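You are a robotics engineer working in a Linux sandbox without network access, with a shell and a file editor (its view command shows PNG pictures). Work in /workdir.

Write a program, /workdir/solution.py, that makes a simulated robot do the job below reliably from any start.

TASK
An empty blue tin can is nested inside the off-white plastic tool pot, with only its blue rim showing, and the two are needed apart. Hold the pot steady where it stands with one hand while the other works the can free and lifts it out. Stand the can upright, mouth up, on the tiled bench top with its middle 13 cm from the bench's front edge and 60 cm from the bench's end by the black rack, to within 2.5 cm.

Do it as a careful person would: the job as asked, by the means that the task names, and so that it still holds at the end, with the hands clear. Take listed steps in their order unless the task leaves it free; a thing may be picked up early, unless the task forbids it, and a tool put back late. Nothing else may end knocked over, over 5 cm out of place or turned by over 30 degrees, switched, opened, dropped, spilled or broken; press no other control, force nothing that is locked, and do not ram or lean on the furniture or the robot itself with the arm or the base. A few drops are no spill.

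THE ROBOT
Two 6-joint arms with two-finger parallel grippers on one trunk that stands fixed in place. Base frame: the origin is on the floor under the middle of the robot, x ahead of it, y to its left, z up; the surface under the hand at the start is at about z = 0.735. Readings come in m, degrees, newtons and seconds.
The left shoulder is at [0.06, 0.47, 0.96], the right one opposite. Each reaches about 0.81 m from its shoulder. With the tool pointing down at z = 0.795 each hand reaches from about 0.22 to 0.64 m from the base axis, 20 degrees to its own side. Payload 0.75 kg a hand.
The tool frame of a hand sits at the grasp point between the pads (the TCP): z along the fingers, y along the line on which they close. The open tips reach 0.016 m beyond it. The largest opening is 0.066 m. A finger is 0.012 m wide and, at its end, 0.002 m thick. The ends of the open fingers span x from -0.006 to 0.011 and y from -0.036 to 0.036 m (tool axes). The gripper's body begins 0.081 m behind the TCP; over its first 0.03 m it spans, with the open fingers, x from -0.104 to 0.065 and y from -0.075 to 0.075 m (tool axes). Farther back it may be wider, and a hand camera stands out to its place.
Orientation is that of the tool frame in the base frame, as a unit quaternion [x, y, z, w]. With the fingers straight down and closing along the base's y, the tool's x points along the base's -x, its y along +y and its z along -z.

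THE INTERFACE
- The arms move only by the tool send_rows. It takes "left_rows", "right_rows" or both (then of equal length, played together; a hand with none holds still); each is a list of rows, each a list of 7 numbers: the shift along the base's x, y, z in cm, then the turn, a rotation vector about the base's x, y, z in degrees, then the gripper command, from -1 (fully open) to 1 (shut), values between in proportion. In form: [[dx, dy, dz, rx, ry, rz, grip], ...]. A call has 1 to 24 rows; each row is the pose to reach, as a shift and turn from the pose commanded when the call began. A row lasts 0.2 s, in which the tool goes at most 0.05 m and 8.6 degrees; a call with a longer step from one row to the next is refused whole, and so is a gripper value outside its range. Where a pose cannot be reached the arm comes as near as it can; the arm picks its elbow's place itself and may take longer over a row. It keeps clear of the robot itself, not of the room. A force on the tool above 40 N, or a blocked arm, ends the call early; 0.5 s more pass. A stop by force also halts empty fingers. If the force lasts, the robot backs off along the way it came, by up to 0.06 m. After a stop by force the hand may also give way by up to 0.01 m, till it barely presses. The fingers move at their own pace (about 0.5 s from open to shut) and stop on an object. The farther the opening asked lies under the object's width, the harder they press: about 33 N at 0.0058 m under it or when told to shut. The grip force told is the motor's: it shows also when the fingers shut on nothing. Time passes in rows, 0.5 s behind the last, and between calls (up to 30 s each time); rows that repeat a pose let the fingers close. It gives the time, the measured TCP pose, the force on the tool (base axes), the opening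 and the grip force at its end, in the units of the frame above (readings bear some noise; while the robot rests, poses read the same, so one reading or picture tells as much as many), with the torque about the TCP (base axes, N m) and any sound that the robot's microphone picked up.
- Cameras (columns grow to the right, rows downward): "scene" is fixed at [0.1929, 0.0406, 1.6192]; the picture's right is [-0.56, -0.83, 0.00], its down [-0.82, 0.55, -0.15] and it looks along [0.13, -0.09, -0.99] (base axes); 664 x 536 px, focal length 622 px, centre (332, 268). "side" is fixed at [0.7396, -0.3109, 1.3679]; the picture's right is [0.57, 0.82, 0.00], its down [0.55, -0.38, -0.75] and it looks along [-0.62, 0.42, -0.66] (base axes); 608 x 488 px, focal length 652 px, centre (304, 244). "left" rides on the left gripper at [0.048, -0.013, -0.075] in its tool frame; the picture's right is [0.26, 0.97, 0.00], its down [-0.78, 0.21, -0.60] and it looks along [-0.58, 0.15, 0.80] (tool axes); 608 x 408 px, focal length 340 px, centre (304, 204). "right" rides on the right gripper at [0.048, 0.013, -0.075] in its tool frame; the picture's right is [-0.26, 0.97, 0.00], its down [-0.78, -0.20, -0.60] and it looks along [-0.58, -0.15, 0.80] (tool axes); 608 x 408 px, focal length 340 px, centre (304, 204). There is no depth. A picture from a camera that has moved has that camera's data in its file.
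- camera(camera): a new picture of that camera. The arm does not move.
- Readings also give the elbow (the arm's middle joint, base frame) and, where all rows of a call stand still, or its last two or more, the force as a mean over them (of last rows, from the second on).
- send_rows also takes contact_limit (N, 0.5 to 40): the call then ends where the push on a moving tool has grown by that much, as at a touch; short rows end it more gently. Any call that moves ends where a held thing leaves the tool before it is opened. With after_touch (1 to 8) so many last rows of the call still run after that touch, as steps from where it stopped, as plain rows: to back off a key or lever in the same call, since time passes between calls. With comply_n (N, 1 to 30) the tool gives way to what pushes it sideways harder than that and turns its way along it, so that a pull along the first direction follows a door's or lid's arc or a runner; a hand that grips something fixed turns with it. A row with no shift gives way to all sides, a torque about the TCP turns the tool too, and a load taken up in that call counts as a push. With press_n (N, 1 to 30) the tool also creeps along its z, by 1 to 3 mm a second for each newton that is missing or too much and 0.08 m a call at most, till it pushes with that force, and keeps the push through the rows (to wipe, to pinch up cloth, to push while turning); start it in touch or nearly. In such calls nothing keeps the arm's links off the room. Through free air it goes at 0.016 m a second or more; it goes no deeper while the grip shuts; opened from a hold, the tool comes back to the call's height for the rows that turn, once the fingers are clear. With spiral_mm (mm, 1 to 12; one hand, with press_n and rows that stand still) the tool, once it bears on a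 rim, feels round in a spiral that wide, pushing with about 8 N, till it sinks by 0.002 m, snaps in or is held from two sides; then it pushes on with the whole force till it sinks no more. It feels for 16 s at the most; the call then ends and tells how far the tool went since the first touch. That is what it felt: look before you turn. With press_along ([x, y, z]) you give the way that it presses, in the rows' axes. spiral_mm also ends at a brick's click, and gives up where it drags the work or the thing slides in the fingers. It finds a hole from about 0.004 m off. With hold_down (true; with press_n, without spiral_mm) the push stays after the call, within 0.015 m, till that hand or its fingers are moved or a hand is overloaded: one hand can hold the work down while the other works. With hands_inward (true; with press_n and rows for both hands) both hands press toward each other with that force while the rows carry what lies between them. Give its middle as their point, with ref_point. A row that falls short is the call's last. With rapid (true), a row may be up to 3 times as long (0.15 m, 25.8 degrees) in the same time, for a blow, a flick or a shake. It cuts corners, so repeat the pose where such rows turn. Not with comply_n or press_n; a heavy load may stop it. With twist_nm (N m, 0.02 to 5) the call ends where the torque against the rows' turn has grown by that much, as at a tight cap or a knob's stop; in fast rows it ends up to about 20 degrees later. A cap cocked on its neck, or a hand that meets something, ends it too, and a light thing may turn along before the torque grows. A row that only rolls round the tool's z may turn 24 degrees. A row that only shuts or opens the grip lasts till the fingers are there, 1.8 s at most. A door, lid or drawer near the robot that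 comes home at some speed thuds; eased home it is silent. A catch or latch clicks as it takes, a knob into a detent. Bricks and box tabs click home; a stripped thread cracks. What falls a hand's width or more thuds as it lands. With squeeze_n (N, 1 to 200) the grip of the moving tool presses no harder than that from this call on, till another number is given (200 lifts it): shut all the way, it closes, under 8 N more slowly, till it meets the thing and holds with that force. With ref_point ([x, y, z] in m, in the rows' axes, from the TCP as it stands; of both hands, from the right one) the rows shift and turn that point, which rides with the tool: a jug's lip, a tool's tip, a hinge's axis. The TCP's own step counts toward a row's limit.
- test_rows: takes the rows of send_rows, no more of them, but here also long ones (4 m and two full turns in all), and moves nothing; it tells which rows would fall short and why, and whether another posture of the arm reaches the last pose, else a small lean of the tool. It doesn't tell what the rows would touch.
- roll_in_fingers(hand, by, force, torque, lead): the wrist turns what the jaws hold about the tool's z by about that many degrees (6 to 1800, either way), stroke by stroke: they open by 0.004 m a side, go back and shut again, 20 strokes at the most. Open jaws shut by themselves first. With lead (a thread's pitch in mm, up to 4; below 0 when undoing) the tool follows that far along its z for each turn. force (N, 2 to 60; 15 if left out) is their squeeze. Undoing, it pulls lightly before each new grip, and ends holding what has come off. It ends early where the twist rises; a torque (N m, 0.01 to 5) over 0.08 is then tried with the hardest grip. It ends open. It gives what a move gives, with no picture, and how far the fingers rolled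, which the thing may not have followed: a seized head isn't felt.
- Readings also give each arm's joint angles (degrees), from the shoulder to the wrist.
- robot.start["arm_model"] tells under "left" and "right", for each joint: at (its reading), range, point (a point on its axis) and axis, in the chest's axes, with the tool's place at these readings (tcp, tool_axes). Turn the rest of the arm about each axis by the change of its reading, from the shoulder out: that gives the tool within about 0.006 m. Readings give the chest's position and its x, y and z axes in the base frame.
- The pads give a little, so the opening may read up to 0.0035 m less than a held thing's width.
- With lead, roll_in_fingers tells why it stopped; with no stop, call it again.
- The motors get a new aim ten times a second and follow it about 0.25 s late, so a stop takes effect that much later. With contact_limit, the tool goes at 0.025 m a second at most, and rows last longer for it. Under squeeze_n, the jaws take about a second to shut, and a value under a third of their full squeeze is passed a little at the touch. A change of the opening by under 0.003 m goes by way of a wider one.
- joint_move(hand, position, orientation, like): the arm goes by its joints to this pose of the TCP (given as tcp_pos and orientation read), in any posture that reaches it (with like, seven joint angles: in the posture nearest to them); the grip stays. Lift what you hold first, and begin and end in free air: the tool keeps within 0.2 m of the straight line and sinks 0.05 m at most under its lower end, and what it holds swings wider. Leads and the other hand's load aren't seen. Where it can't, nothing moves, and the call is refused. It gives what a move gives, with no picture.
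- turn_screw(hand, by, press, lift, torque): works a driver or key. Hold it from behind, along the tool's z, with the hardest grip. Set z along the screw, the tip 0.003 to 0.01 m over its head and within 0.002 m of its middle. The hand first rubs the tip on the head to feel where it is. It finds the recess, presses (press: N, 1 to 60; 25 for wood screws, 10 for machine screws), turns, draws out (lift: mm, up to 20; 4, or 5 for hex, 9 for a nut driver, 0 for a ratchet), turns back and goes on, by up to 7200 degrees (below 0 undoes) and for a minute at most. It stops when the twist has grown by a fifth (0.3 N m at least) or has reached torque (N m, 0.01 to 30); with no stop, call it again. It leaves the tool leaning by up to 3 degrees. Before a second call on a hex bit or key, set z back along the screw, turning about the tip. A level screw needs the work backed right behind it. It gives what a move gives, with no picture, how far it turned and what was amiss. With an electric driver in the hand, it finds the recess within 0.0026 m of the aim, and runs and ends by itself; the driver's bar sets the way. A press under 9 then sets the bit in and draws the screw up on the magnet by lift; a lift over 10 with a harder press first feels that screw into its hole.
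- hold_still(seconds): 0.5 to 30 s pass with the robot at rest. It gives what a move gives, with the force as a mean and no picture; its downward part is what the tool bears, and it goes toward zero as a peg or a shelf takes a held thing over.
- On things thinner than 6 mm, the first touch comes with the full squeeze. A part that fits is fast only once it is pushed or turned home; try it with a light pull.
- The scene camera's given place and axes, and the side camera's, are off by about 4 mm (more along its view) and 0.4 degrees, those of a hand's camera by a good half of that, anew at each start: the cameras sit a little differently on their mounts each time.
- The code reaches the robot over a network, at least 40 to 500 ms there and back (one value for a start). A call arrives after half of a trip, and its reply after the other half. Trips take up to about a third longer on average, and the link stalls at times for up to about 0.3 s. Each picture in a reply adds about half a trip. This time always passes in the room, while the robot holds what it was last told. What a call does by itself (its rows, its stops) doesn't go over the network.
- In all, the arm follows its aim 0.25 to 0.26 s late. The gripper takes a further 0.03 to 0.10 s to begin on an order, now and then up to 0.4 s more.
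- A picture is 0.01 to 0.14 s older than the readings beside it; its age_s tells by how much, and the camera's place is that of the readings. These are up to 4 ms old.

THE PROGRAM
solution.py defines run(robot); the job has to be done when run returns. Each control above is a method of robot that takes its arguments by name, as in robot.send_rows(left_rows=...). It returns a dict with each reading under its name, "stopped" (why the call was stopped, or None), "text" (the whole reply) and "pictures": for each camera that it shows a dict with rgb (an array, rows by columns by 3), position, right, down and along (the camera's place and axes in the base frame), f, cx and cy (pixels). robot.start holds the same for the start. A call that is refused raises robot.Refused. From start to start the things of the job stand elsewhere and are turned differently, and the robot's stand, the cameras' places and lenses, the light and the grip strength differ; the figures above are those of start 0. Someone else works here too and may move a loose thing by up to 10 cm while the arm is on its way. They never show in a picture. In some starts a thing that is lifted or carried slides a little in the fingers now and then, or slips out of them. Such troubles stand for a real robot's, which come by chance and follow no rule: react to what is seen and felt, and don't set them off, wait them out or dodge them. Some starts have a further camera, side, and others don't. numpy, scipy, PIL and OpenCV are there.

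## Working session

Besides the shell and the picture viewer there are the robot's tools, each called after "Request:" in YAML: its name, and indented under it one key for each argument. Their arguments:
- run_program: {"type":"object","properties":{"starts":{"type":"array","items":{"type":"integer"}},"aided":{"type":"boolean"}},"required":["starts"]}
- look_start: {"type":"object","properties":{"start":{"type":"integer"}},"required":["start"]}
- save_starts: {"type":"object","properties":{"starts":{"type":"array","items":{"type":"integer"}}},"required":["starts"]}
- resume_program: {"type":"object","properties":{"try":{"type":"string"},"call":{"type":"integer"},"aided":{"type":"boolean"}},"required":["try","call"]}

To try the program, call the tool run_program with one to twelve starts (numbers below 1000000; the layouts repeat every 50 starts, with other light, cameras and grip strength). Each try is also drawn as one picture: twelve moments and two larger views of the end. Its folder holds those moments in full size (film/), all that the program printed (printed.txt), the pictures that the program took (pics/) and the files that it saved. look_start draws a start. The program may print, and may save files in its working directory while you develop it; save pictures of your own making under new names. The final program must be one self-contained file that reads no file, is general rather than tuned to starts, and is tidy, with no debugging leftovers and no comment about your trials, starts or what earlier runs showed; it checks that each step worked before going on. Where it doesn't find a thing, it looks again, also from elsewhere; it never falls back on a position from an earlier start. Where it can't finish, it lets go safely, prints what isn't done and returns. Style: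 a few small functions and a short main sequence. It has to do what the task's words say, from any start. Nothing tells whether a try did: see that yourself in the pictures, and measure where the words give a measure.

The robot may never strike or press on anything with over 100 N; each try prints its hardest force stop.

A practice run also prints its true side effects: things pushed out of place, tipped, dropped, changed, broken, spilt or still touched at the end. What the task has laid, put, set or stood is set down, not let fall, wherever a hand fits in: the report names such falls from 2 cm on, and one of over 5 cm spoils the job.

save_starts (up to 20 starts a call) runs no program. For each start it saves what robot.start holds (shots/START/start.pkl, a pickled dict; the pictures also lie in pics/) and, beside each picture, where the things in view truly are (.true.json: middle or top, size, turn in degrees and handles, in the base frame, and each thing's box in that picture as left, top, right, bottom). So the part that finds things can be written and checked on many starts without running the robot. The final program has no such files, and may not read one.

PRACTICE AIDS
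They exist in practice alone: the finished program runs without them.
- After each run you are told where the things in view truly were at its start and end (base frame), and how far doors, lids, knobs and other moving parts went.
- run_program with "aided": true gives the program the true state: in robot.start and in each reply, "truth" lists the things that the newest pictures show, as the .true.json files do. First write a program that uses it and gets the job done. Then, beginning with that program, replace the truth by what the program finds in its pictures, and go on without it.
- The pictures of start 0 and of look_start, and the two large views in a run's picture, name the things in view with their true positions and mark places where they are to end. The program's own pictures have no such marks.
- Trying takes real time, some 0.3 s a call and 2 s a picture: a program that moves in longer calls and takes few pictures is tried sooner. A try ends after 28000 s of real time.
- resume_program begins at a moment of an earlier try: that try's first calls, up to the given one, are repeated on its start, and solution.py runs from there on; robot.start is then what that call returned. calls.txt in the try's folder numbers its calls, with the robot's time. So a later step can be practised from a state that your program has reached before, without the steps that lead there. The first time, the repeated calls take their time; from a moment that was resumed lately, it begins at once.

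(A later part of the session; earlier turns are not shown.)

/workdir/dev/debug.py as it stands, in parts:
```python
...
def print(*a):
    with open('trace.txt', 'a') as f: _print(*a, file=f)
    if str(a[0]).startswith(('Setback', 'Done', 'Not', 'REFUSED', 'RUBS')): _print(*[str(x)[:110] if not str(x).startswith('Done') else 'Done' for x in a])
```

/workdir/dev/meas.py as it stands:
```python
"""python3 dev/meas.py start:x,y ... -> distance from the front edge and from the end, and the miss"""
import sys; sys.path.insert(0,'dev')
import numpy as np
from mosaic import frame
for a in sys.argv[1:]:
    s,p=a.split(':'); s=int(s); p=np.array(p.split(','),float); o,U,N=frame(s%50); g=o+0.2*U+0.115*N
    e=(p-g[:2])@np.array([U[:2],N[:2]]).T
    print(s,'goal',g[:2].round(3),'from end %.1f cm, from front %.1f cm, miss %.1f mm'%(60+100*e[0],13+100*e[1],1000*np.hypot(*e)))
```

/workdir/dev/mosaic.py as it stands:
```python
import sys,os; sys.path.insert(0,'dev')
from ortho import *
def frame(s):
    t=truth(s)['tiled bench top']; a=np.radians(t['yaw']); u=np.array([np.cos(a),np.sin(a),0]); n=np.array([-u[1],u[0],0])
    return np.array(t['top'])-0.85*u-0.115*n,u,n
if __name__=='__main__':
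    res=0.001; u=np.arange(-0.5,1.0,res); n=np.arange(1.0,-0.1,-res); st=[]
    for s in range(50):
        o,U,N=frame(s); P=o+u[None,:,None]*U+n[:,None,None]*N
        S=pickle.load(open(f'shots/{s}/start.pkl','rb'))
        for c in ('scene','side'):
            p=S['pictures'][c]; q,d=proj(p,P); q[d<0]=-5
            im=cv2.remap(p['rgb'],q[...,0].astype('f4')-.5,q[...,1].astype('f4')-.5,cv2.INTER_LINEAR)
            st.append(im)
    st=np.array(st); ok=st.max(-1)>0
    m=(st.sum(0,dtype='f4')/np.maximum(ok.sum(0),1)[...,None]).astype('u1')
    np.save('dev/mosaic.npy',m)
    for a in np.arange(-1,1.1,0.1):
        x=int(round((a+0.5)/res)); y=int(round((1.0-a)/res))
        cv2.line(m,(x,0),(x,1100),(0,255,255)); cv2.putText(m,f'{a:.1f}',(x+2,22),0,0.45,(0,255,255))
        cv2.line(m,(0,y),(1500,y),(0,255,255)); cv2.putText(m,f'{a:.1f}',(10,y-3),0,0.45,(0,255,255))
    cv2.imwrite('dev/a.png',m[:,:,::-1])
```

```bash
cd /workdir; python3 dev/meas.py 630:0.32,0.033 641:0.39,0.1 652:0.323,0.038 663:0.394,0.105 674:0.322,0.106 685:0.391,0.103 696:0.408,0.094 707:0.396,0.109 718:0.36,0.07 729:0.425,0.071 744:0.391,0.1 758:0.36,0.063; cat runs/049*/printed.txt | sort | uniq -c
```

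```text
630 goal [0.318 0.036] from end 60.3 cm, from front 12.9 cm, miss 3.1 mm
641 goal [0.389 0.106] from end 60.4 cm, from front 12.6 cm, miss 5.7 mm
652 goal [0.318 0.036] from end 60.2 cm, from front 13.5 cm, miss 5.2 mm
663 goal [0.389 0.106] from end 60.4 cm, from front 13.3 cm, miss 4.7 mm
674 goal [0.318 0.106] from end 60.2 cm, from front 13.3 cm, miss 3.6 mm
685 goal [0.389 0.106] from end 60.3 cm, from front 12.9 cm, miss 3.1 mm
696 goal [0.4 0.1] from end 60.6 cm, from front 13.8 cm, miss 10.0 mm
707 goal [0.389 0.106] from end 60.2 cm, from front 13.7 cm, miss 7.4 mm
718 goal [0.353 0.071] from end 60.5 cm, from front 13.4 cm, miss 6.6 mm
729 goal [0.424 0.071] from end 60.0 cm, from front 13.1 cm, miss 0.7 mm
744 goal [0.389 0.106] from end 60.5 cm, from front 12.7 cm, miss 5.8 mm
758 goal [0.353 0.071] from end 61.0 cm, from front 12.9 cm, miss 10.1 mm
     12 Done: the can stands at its place, apart from the pot.
```

View /workdir/runs/049_start685/film.png

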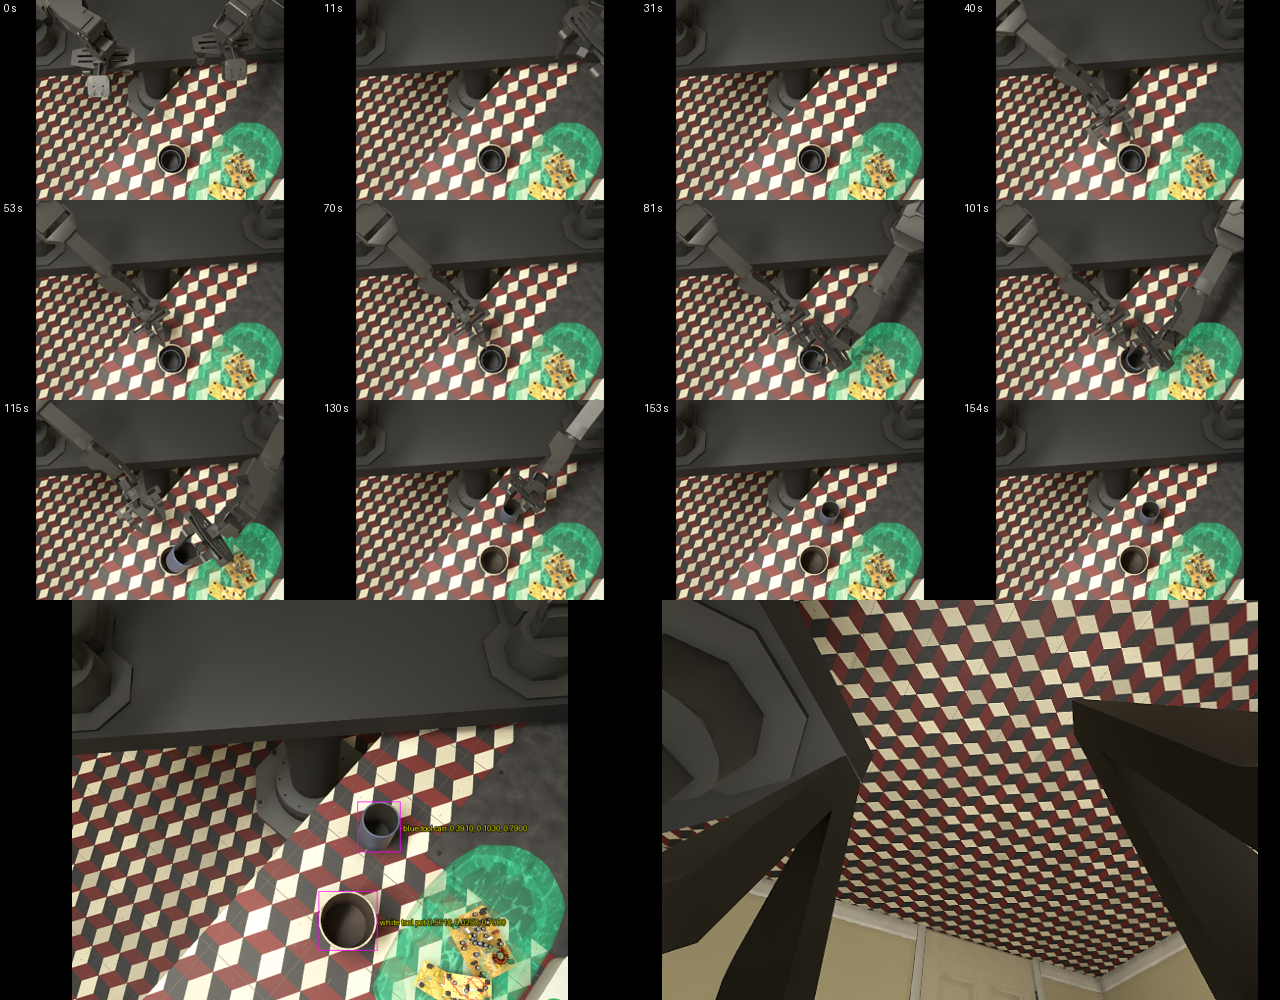

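```bash
cd /workdir && cmp solution.py dev/final_049.py && echo same && wc -l solution.py && python3 -c "import ast;ast.parse(open('solution.py').read());print('ok')" && grep -n -i -E "open\(|pickle|truth|imwrite|\.save\(|trial|debug" solution.py; ls runs | tail -15; cat meas.py 2>/dev/null | head -60; ls dev | head -80
```

```text
same
796 solution.py
ok
048_start385
048_start435
048_start494
049_start630
049_start641
049_start652
049_start663
049_start674
049_start685
049_start696
049_start707
049_start718
049_start729
049_start744
049_start758
a.png
apex.py
arm.py
base.py
build.sh
clear.py
collect.py
creep.py
debug.py
e1.py
e2.py
e20.py
e3.py
e4.py
e5.py
e6.py
enter.py
f1.py
faults.py
final.sh
final_039.py
final_049.py
gaps.py
gaps2.py
gapt.py
grip.py
grip2.py
grip_show.py
hang.py
joints.py
k1.py
k2.py
lag.py
lay.py
leads.npy
leans.py
lift.py
lift2.py
meas.py
mosaic.npy
mosaic.py
ortho.png
ortho.py
p1.py
p1_old.py
p2.py
p2_016.py
p2_old.py
p3.py
p3_016.py
p3_old.py
pr.py
press.py
probe.py
probe_show.py
push.py
q.sh
res.py
resume_head.py
shallow.py
sheet.py
sheet_scene.png
sheet_side.png
show.py
stops.py
sweep.py
t1.py
t10.py
t11.py
t12.py
t13.py
t14.py
t15.py
t16.py
t17.py
t18.py
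t19.py
t2.py
t20.py
t21.py
```

Request:
run_program:
  starts: [761,772,783,794,805,816,827,838,849,860]

```text
start 761: the program ran to its end; ended at 125 s after 68 calls; force stops 0; side effects: none; picture: runs/050_start761/film.png
truly, at the start (base frame, m): white tool pot middle [0.537, -0.198, 0.798], turned -45.0 degrees; blue tool can middle [0.541, -0.202, 0.794], turned -45.0 degrees; tiled bench top top [0.778, -0.424, 0.735], turned -45.0 degrees; green carrier bag middle [0.545, 0.173, 0.762]; brown scrap board middle [0.545, 0.205, 0.746], turned -70.0 degrees; yellow scrap board middle [0.615, 0.16, 0.758], turned -13.0 degrees; key scrap board middle [0.615, 0.127, 0.746], turned -35.0 degrees
truly, at the end (base frame, m): white tool pot middle [0.537, -0.198, 0.798], turned -46.0 degrees; blue tool can middle [0.325, 0.03, 0.79], turned -28.0 degrees; tiled bench top top [0.778, -0.424, 0.735], turned -45.0 degrees; white woven sack middle [0.585, 0.564, 0.846], turned -45.0 degrees
truly, parts that move: long nose pliers handle turns from 0 (shut) to 32 (open) degrees: 0 at the start, 0 to 0 on the way, 0 at the end; black clip jaw turns from 0 (shut) to 28 (open) degrees: -0 at the start, -0 to -0 on the way, -0 at the end
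Done: the can stands at its place, apart from the pot.

start 772: the program ran to its end; ended at 134 s after 74 calls; force stops 0; side effects: none; picture: runs/050_start772/film.png
truly, at the start (base frame, m): white tool pot middle [0.451, -0.112, 0.798], turned -45.0 degrees; blue tool can middle [0.455, -0.115, 0.794], turned -45.0 degrees; tiled bench top top [0.813, -0.46, 0.735], turned -45.0 degrees; green carrier bag middle [0.581, 0.138, 0.762]; brown scrap board middle [0.58, 0.17, 0.746], turned -70.0 degrees; yellow scrap board middle [0.651, 0.124, 0.758], turned -13.0 degrees; key scrap board middle [0.651, 0.092, 0.746], turned -35.0 degrees
truly, at the end (base frame, m): white tool pot middle [0.453, -0.113, 0.798], turned -45.0 degrees; blue tool can middle [0.354, -0.004, 0.79], turned -38.0 degrees
Done: the can stands at its place, apart from the pot.

start 783: the program ran to its end; ended at 145 s after 71 calls; force stops 0; side effects: none; picture: runs/050_start783/film.png
truly, at the start (base frame, m): white tool pot middle [0.526, 0.059, 0.798], turned -45.0 degrees; blue tool can middle [0.53, 0.056, 0.794], turned -45.0 degrees; tiled bench top top [0.813, -0.318, 0.735], turned -45.0 degrees; green carrier bag middle [0.581, 0.279, 0.762]; brown scrap board middle [0.58, 0.311, 0.746], turned -70.0 degrees; yellow scrap board middle [0.651, 0.266, 0.758], turned -13.0 degrees; key scrap board middle [0.651, 0.233, 0.746], turned -35.0 degrees
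truly, at the end (base frame, m): white tool pot middle [0.528, 0.062, 0.798], turned -47.0 degrees; blue tool can middle [0.36, 0.141, 0.79], turned -41.0 degrees; tiled bench top top [0.813, -0.318, 0.735], turned -45.0 degrees; white woven sack middle [0.621, 0.67, 0.846], turned -45.0 degrees; brown scrap board middle [0.58, 0.311, 0.746], turned -70.0 degrees; green carrier bag middle [0.581, 0.279, 0.762]
truly, parts that move: long nose pliers handle turns from 0 (shut) to 32 (open) degrees: 0 at the start, 0 to 0 on the way, 0 at the end
Done: the can stands at its place, apart from the pot.

start 794: the program ran to its end; ended at 280 s after 127 calls; force stops 0; side effects: none; picture: runs/050_start794/film.png
truly, at the start (base frame, m): white tool pot middle [0.649, -0.168, 0.798], turned -45.0 degrees; blue tool can middle [0.653, -0.172, 0.794], turned -45.0 degrees; tiled bench top top [0.849, -0.354, 0.735], turned -45.0 degrees; green carrier bag middle [0.616, 0.244, 0.762]; brown scrap board middle [0.615, 0.276, 0.746], turned -70.0 degrees; yellow scrap board middle [0.686, 0.231, 0.758], turned -13.0 degrees; key scrap board middle [0.686, 0.198, 0.746], turned -35.0 degrees
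truly, at the end (base frame, m): white tool pot middle [0.651, -0.17, 0.798], turned -45.0 degrees; blue tool can middle [0.389, 0.1, 0.79], turned -27.0 degrees; tiled bench top top [0.849, -0.354, 0.735], turned -45.0 degrees; white woven sack middle [0.656, 0.635, 0.846], turned -45.0 degrees
truly, parts that move: long nose pliers handle turns from 0 (shut) to 32 (open) degrees: 0 at the start, 0 to 0 on the way, 0 at the end
Done: the can stands at its place, apart from the pot.

start 805: the program ran to its end; ended at 124 s after 65 calls; force stops 0; side effects: none; picture: runs/050_start805/film.png
truly, at the start (base frame, m): white tool pot middle [0.474, -0.064, 0.798], turned -45.0 degrees; blue tool can middle [0.477, -0.067, 0.794], turned -45.0 degrees; tiled bench top top [0.778, -0.424, 0.735], turned -45.0 degrees; green carrier bag middle [0.545, 0.173, 0.762]; brown scrap board middle [0.545, 0.205, 0.746], turned -70.0 degrees; yellow scrap board middle [0.615, 0.16, 0.758], turned -13.0 degrees; key scrap board middle [0.615, 0.127, 0.746], turned -35.0 degrees; cooker less key middle [0.692, 0.326, 0.895], slid to -0.0 (shut 0.0, open 0.001); cooker more key middle [0.709, 0.309, 0.895], slid to -0.0 (shut 0.0, open 0.001)
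truly, at the end (base frame, m): white tool pot middle [0.476, -0.066, 0.798], turned -44.0 degrees; blue tool can middle [0.322, 0.034, 0.79], turned -35.0 degrees
truly, parts that move: cooker less key slides from 0 (shut) to 1 (open) mm: -0 at the start, -0 to -0 on the way, -0 at the end; cooker more key slides from 0 (shut) to 1 (open) mm: -0 at the start, -0 to -0 on the way, -0 at the end; long nose pliers handle turns from 0 (shut) to 32 (open) degrees: 0 at the start, 0 to 0 on the way, 0 at the end
Done: the can stands at its place, apart from the pot.

start 816: the program ran to its end; ended at 129 s after 68 calls; force stops 0; side effects: none; picture: runs/050_start816/film.png
truly, at the start (base frame, m): white tool pot middle [0.533, -0.194, 0.798], turned -45.0 degrees; blue tool can middle [0.537, -0.197, 0.794], turned -45.0 degrees; tiled bench top top [0.778, -0.424, 0.735], turned -45.0 degrees; green carrier bag middle [0.545, 0.173, 0.762]; brown scrap board middle [0.545, 0.205, 0.746], turned -70.0 degrees; yellow scrap board middle [0.615, 0.16, 0.758], turned -13.0 degrees; key scrap board middle [0.615, 0.127, 0.746], turned -35.0 degrees; stored circuit board middle [0.674, 0.33, 0.755], turned -48.0 degrees; stored circuit board middle [0.712, 0.359, 0.818], turned -42.0 degrees; stored circuit board middle [0.764, 0.243, 0.754], turned -45.0 degrees
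truly, at the end (base frame, m): white tool pot middle [0.533, -0.194, 0.798], turned -45.0 degrees; blue tool can middle [0.327, 0.038, 0.79], turned -22.0 degrees
truly, parts that move: long nose pliers handle turns from 0 (shut) to 32 (open) degrees: 0 at the start, 0 to 0 on the way, 0 at the end
Done: the can stands at its place, apart from the pot.

start 827: the program ran to its end; ended at 265 s after 118 calls; force stops 0; side effects: none; picture: runs/050_start827/film.png
truly, at the start (base frame, m): white tool pot middle [0.604, -0.194, 0.798], turned -45.0 degrees; blue tool can middle [0.607, -0.197, 0.794], turned -45.0 degrees; tiled bench top top [0.849, -0.424, 0.735], turned -45.0 degrees; green carrier bag middle [0.616, 0.173, 0.762]; brown scrap board middle [0.615, 0.205, 0.746], turned -70.0 degrees; yellow scrap board middle [0.686, 0.16, 0.758], turned -13.0 degrees; key scrap board middle [0.686, 0.127, 0.746], turned -35.0 degrees
truly, at the end (base frame, m): white tool pot middle [0.607, -0.19, 0.798], turned -39.0 degrees; blue tool can middle [0.395, 0.033, 0.79], turned -31.0 degrees; white woven sack middle [0.656, 0.564, 0.846], turned -45.0 degrees
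truly, parts that move: long nose pliers handle turns from 0 (shut) to 32 (open) degrees: 0 at the start, 0 to 0 on the way, 0 at the end
Done: the can stands at its place, apart from the pot.

start 838: the program ran to its end; ended at 145 s after 66 calls; force stops 0; side effects: none; picture: runs/050_start838/film.png
truly, at the start (base frame, m): white tool pot middle [0.483, -0.002, 0.798], turned -45.0 degrees; blue tool can middle [0.486, -0.006, 0.794], turned -45.0 degrees; tiled bench top top [0.884, -0.389, 0.735], turned -45.0 degrees; green carrier bag middle [0.651, 0.209, 0.762]; brown scrap board middle [0.651, 0.24, 0.746], turned -70.0 degrees
truly, at the end (base frame, m): white tool pot middle [0.487, -0.007, 0.798], turned -43.0 degrees; blue tool can middle [0.421, 0.081, 0.79], turned -45.0 degrees
Done: the can stands at its place, apart from the pot.

start 849: the program ran to its end; ended at 142 s after 79 calls; force stops 0; side effects: none; picture: runs/050_start849/film.png
truly, at the start (base frame, m): white tool pot middle [0.533, -0.123, 0.798], turned -45.0 degrees; blue tool can middle [0.537, -0.127, 0.794], turned -45.0 degrees; tiled bench top top [0.849, -0.424, 0.735], turned -45.0 degrees; green carrier bag middle [0.616, 0.173, 0.762]; brown scrap board middle [0.615, 0.205, 0.746], turned -70.0 degrees; yellow scrap board middle [0.686, 0.16, 0.758], turned -13.0 degrees; key scrap board middle [0.686, 0.127, 0.746], turned -35.0 degrees
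truly, at the end (base frame, m): white tool pot middle [0.534, -0.124, 0.798], turned -44.0 degrees; blue tool can middle [0.391, 0.037, 0.79], turned -33.0 degrees; white woven sack middle [0.656, 0.564, 0.846], turned -45.0 degrees
Done: the can stands at its place, apart from the pot.

start 860: the program ran to its end; ended at 233 s after 123 calls; force stops 0; side effects: none; picture: runs/050_start860/film.png
truly, at the start (base frame, m): white tool pot middle [0.621, -0.211, 0.798], turned -45.0 degrees; blue tool can middle [0.624, -0.214, 0.794], turned -45.0 degrees; tiled bench top top [0.849, -0.424, 0.735], turned -45.0 degrees; green carrier bag middle [0.616, 0.173, 0.762]; brown scrap board middle [0.615, 0.205, 0.746], turned -70.0 degrees; key scrap board middle [0.686, 0.127, 0.746], turned -35.0 degrees; yellow scrap board middle [0.686, 0.16, 0.758], turned -13.0 degrees
truly, at the end (base frame, m): white tool pot middle [0.624, -0.208, 0.798], turned -44.0 degrees; blue tool can middle [0.393, 0.03, 0.79], turned -34.0 degrees; white woven sack middle [0.656, 0.564, 0.846], turned -45.0 degrees
truly, parts that move: long nose pliers handle turns from 0 (shut) to 32 (open) degrees: 0 at the start, 0 to 0 on the way, 0 at the end; red clip jaw turns from 0 (shut) to 28 (open) degrees: -0 at the start, -0 to -0 on the way, -0 at the end; black clip jaw turns from 0 (shut) to 28 (open) degrees: -0 at the start, -0 to -0 on the way, -0 at the end
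Done: the can stands at its place, apart from the pot.
```

```bash
cd /workdir && cat dev/meas.py; ls runs/050_start761; for d in runs/050_*; do echo "== $d"; cat $d/printed.txt; done; grep -n "print(" solution.py
```

```text
"""python3 dev/meas.py start:x,y ... -> distance from the front edge and from the end, and the miss"""
import sys; sys.path.insert(0,'dev')
import numpy as np
from mosaic import frame
for a in sys.argv[1:]:
    s,p=a.split(':'); s=int(s); p=np.array(p.split(','),float); o,U,N=frame(s%50); g=o+0.2*U+0.115*N
    e=(p-g[:2])@np.array([U[:2],N[:2]]).T
    print(s,'goal',g[:2].round(3),'from end %.1f cm, from front %.1f cm, miss %.1f mm'%(60+100*e[0],13+100*e[1],1000*np.hypot(*e)))
calls.txt
film
film.png
pics
printed.txt
solution.py
== runs/050_start761
Done: the can stands at its place, apart from the pot.
== runs/050_start772
Done: the can stands at its place, apart from the pot.
== runs/050_start783
Done: the can stands at its place, apart from the pot.
== runs/050_start794
Done: the can stands at its place, apart from the pot.
== runs/050_start805
Done: the can stands at its place, apart from the pot.
== runs/050_start816
Done: the can stands at its place, apart from the pot.
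== runs/050_start827
Done: the can stands at its place, apart from the pot.
== runs/050_start838
Done: the can stands at its place, apart from the pot.
== runs/050_start849
Done: the can stands at its place, apart from the pot.
== runs/050_start860
Done: the can stands at its place, apart from the pot.
784:        print(f"Setback: {trouble}")
796:    print(f"Not done: {job.undone}." if job.undone else "Done: the can stands at its place, apart from the pot.")
```

View /workdir/runs/050_start827/film.png

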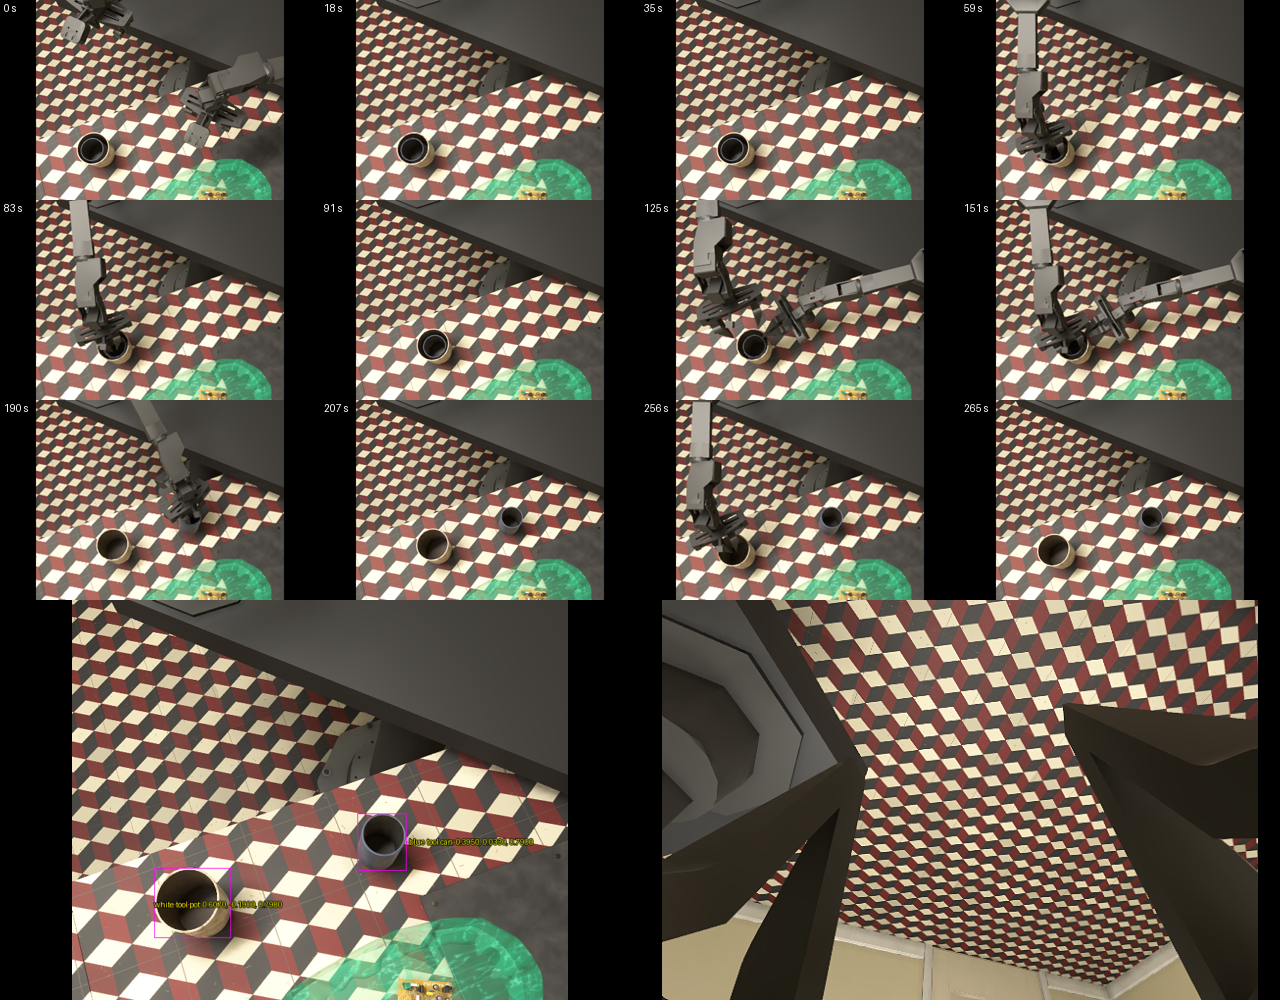

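```bash
cd /workdir && python3 dev/meas.py 761:0.325,0.03 772:0.354,-0.004 783:0.36,0.141 794:0.389,0.1 805:0.322,0.034 816:0.327,0.038 827:0.395,0.033 838:0.421,0.081 849:0.391,0.037 860:0.393,0.03
for d in runs/049_* runs/050_*; do echo "$d $(wc -l < $d/calls.txt)"; done
python3 - <<'E'
from PIL import Image, ImageDraw
import glob
ds=sorted(glob.glob('runs/050_*'))
W,H=248,200
sheet=Image.new('RGB',(W*5,H*len(ds)))
for r,d in enumerate(ds):
    fs=sorted(glob.glob(d+'/film/*'))
    im=Image.open(d+'/film.png').convert('RGB')
    for c,k in enumerate([0,5,6,7,11]):
        x,y=(k%4)*320+36,(k//4)*200
        sheet.paste(im.crop((x,y,x+W,y+H)),(c*W,r*H))
    ImageDraw.Draw(sheet).text((3,r*H+3),d[-3:],fill=(255,255,0))
sheet.crop((0,0,W*5,H*5)).save('dev/sheet050a.png'); sheet.crop((0,H*5,W*5,H*10)).save('dev/sheet050b.png')
E
sed -n 690,796p solution.py
```

```text
761 goal [0.318 0.036] from end 60.9 cm, from front 13.1 cm, miss 8.7 mm
772 goal [ 0.353 -0.   ] from end 60.3 cm, from front 12.8 cm, miss 3.7 mm
783 goal [0.353 0.142] from end 60.5 cm, from front 13.4 cm, miss 6.6 mm
794 goal [0.389 0.106] from end 60.4 cm, from front 12.6 cm, miss 5.6 mm
805 goal [0.318 0.036] from end 60.4 cm, from front 13.1 cm, miss 4.0 mm
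816 goal [0.318 0.036] from end 60.4 cm, from front 13.8 cm, miss 8.9 mm
827 goal [0.389 0.036] from end 60.6 cm, from front 13.2 cm, miss 6.2 mm
838 goal [0.424 0.071] from end 59.0 cm, from front 13.5 cm, miss 10.9 mm
849 goal [0.389 0.036] from end 60.0 cm, from front 13.2 cm, miss 2.1 mm
860 goal [0.389 0.036] from end 60.7 cm, from front 12.9 cm, miss 6.7 mm
runs/049_start630 65
runs/049_start641 71
runs/049_start652 75
runs/049_start663 77
runs/049_start674 67
runs/049_start685 76
runs/049_start696 71
runs/049_start707 67
runs/049_start718 73
runs/049_start729 75
runs/049_start744 117
runs/049_start758 68
runs/050_start761 68
runs/050_start772 74
runs/050_start783 70
runs/050_start794 127
runs/050_start805 65
runs/050_start816 68
runs/050_start827 118
runs/050_start838 66
runs/050_start849 79
runs/050_start860 123
            load.arm.move(*load.hand_pose(load.centred(foot + height * UP, share_inside)), step=0.008)
            lag = BENCH_Z + height - load.foot()[2]
            if lag < 0.015:
                break
            foot += 0.003 * away
        require(load.held(), "the can slipped off the fingers")
        require(lag < 0.015, "the can does not come free")


def carry_over(load, places, spot):
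    """Carries the load high over these places and then down to just over the spot."""
    for place in places:
        load.carry(on_bench(place) + CARRY_HEIGHT * UP)
    load.carry(on_bench(spot) + 0.028 * UP)


def move_can_out(taker, holder, pot, can, spot):
    """Holds the pot, lifts the can out of it and stands it on the spot."""
    held = hold_pot(holder, pot)
    load, pot = take_nested(taker, can + held - pot)
    work_free(load, pot, holder)
    holder.park()
    load.azimuth = bearing(spot - taker.shoulder) - taker.side * np.radians(10)  # as straight as the wrist can roll
    clear = pot + (spot - pot) * min(1, 0.115 / apart(spot, pot))
    if not attempt(taker.robot, carry_over, load, [clear], spot):
        carry_over(load, [load.foot(), spot], spot)  # it may have caught on the pot: up again, and farther
    stand(load, spot)


def shift(arm, vessel, mouth, spot):
    """Lifts a standing vessel just clear of the bench and stands it on the spot."""
    load = spread_inside(arm, vessel, *reach_over(arm, vessel, mouth))
    load.carry(load.foot() + 0.022 * UP, step=0.006)
    load.carry(on_bench(spot) + 0.022 * UP)
    stand(load, spot)


def clear_away(arms):
    """Sets down whatever is held, where it is, and parks both hands."""
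    for arm in arms:
        if arm.load and arm.load.held():
            foot = arm.load.foot()
            arm.load.set_down(on_bench(foot), above=foot[2] - BENCH_Z)
        elif arm.load:
            arm.load.let_go()
    for arm in arms:
        arm.park()


def nearest_first(arms, place):
    return sorted(arms, key=lambda arm: apart(place, arm.shoulder))


def separate(taker, holder, pot, can, spot, job):
    """Takes the can out; a pot that is beyond the holding hand's reach, or on the can's place, is slid first."""
    too_far, room = apart(pot, holder.shoulder) - job.reach, apart(pot, job.goal)
    if too_far > 0.01:
        slide = (too_far + 0.02) * heading(bearing(holder.shoulder - pot))
        load, pot = take_nested(taker, can)
        job.home = pot if job.home is None else job.home
        slide_pot(load, pot, slide)
    elif room < 0.087:
        slide = (0.1 - room) * heading(bearing(pot - job.goal))
        slide_pot(*take_nested(taker, can), slide)
    else:
        job.reach -= 0.02  # should this go wrong at long reach, the pot is brought nearer
        move_can_out(taker, holder, pot, can, spot)


def advance(left, right, job):
    """Looks at how things stand and does the next step; job.undone names it, or is None when none is left."""
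    if job.goal is None:
        left.bench = right.bench = find_bench(left.robot)
        job.goal = find_goal(left)
    pot, can = locate(right, job.goal, POT), locate(right, job.goal, CAN)
    taker, holder = nearest_first((left, right), can)
    spot = job.goal + np.clip(0.105 - apart(pot, job.goal), 0, 0.008) * heading(bearing(job.goal - pot))
    if apart(pot, can) < 0.04:
        job.undone = "the can has not been stood at its place outside the pot"
        separate(taker, holder, pot, can, spot, job)
    elif apart(can, job.goal) > 0.015:
        job.undone = "the can is out of the pot, but not at its place"
        shift(taker, CAN, can, spot)
    elif job.home is not None and apart(pot, job.home) > 0.015:
        job.undone = "the pot is not back where it stood"
        shift(nearest_first((left, right), pot)[0], POT, pot, job.home)
    else:
        job.undone = None


def attempt(robot, step, *arguments):
    try:
        step(*arguments)
    except (Setback, robot.Refused) as trouble:
        print(f"Setback: {trouble}")
        return False
    return True


def run(robot):
    arms = Arm(robot, "left"), Arm(robot, "right")
    job = SimpleNamespace(goal=None, home=None, reach=HOLDING_REACH, undone="the can is still in the pot")
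    for _ in range(8):
        if job.undone and attempt(robot, clear_away, arms):
            attempt(robot, advance, *arms, job)
    attempt(robot, clear_away, arms)
    print(f"Not done: {job.undone}." if job.undone else "Done: the can stands at its place, apart from the pot.")
```

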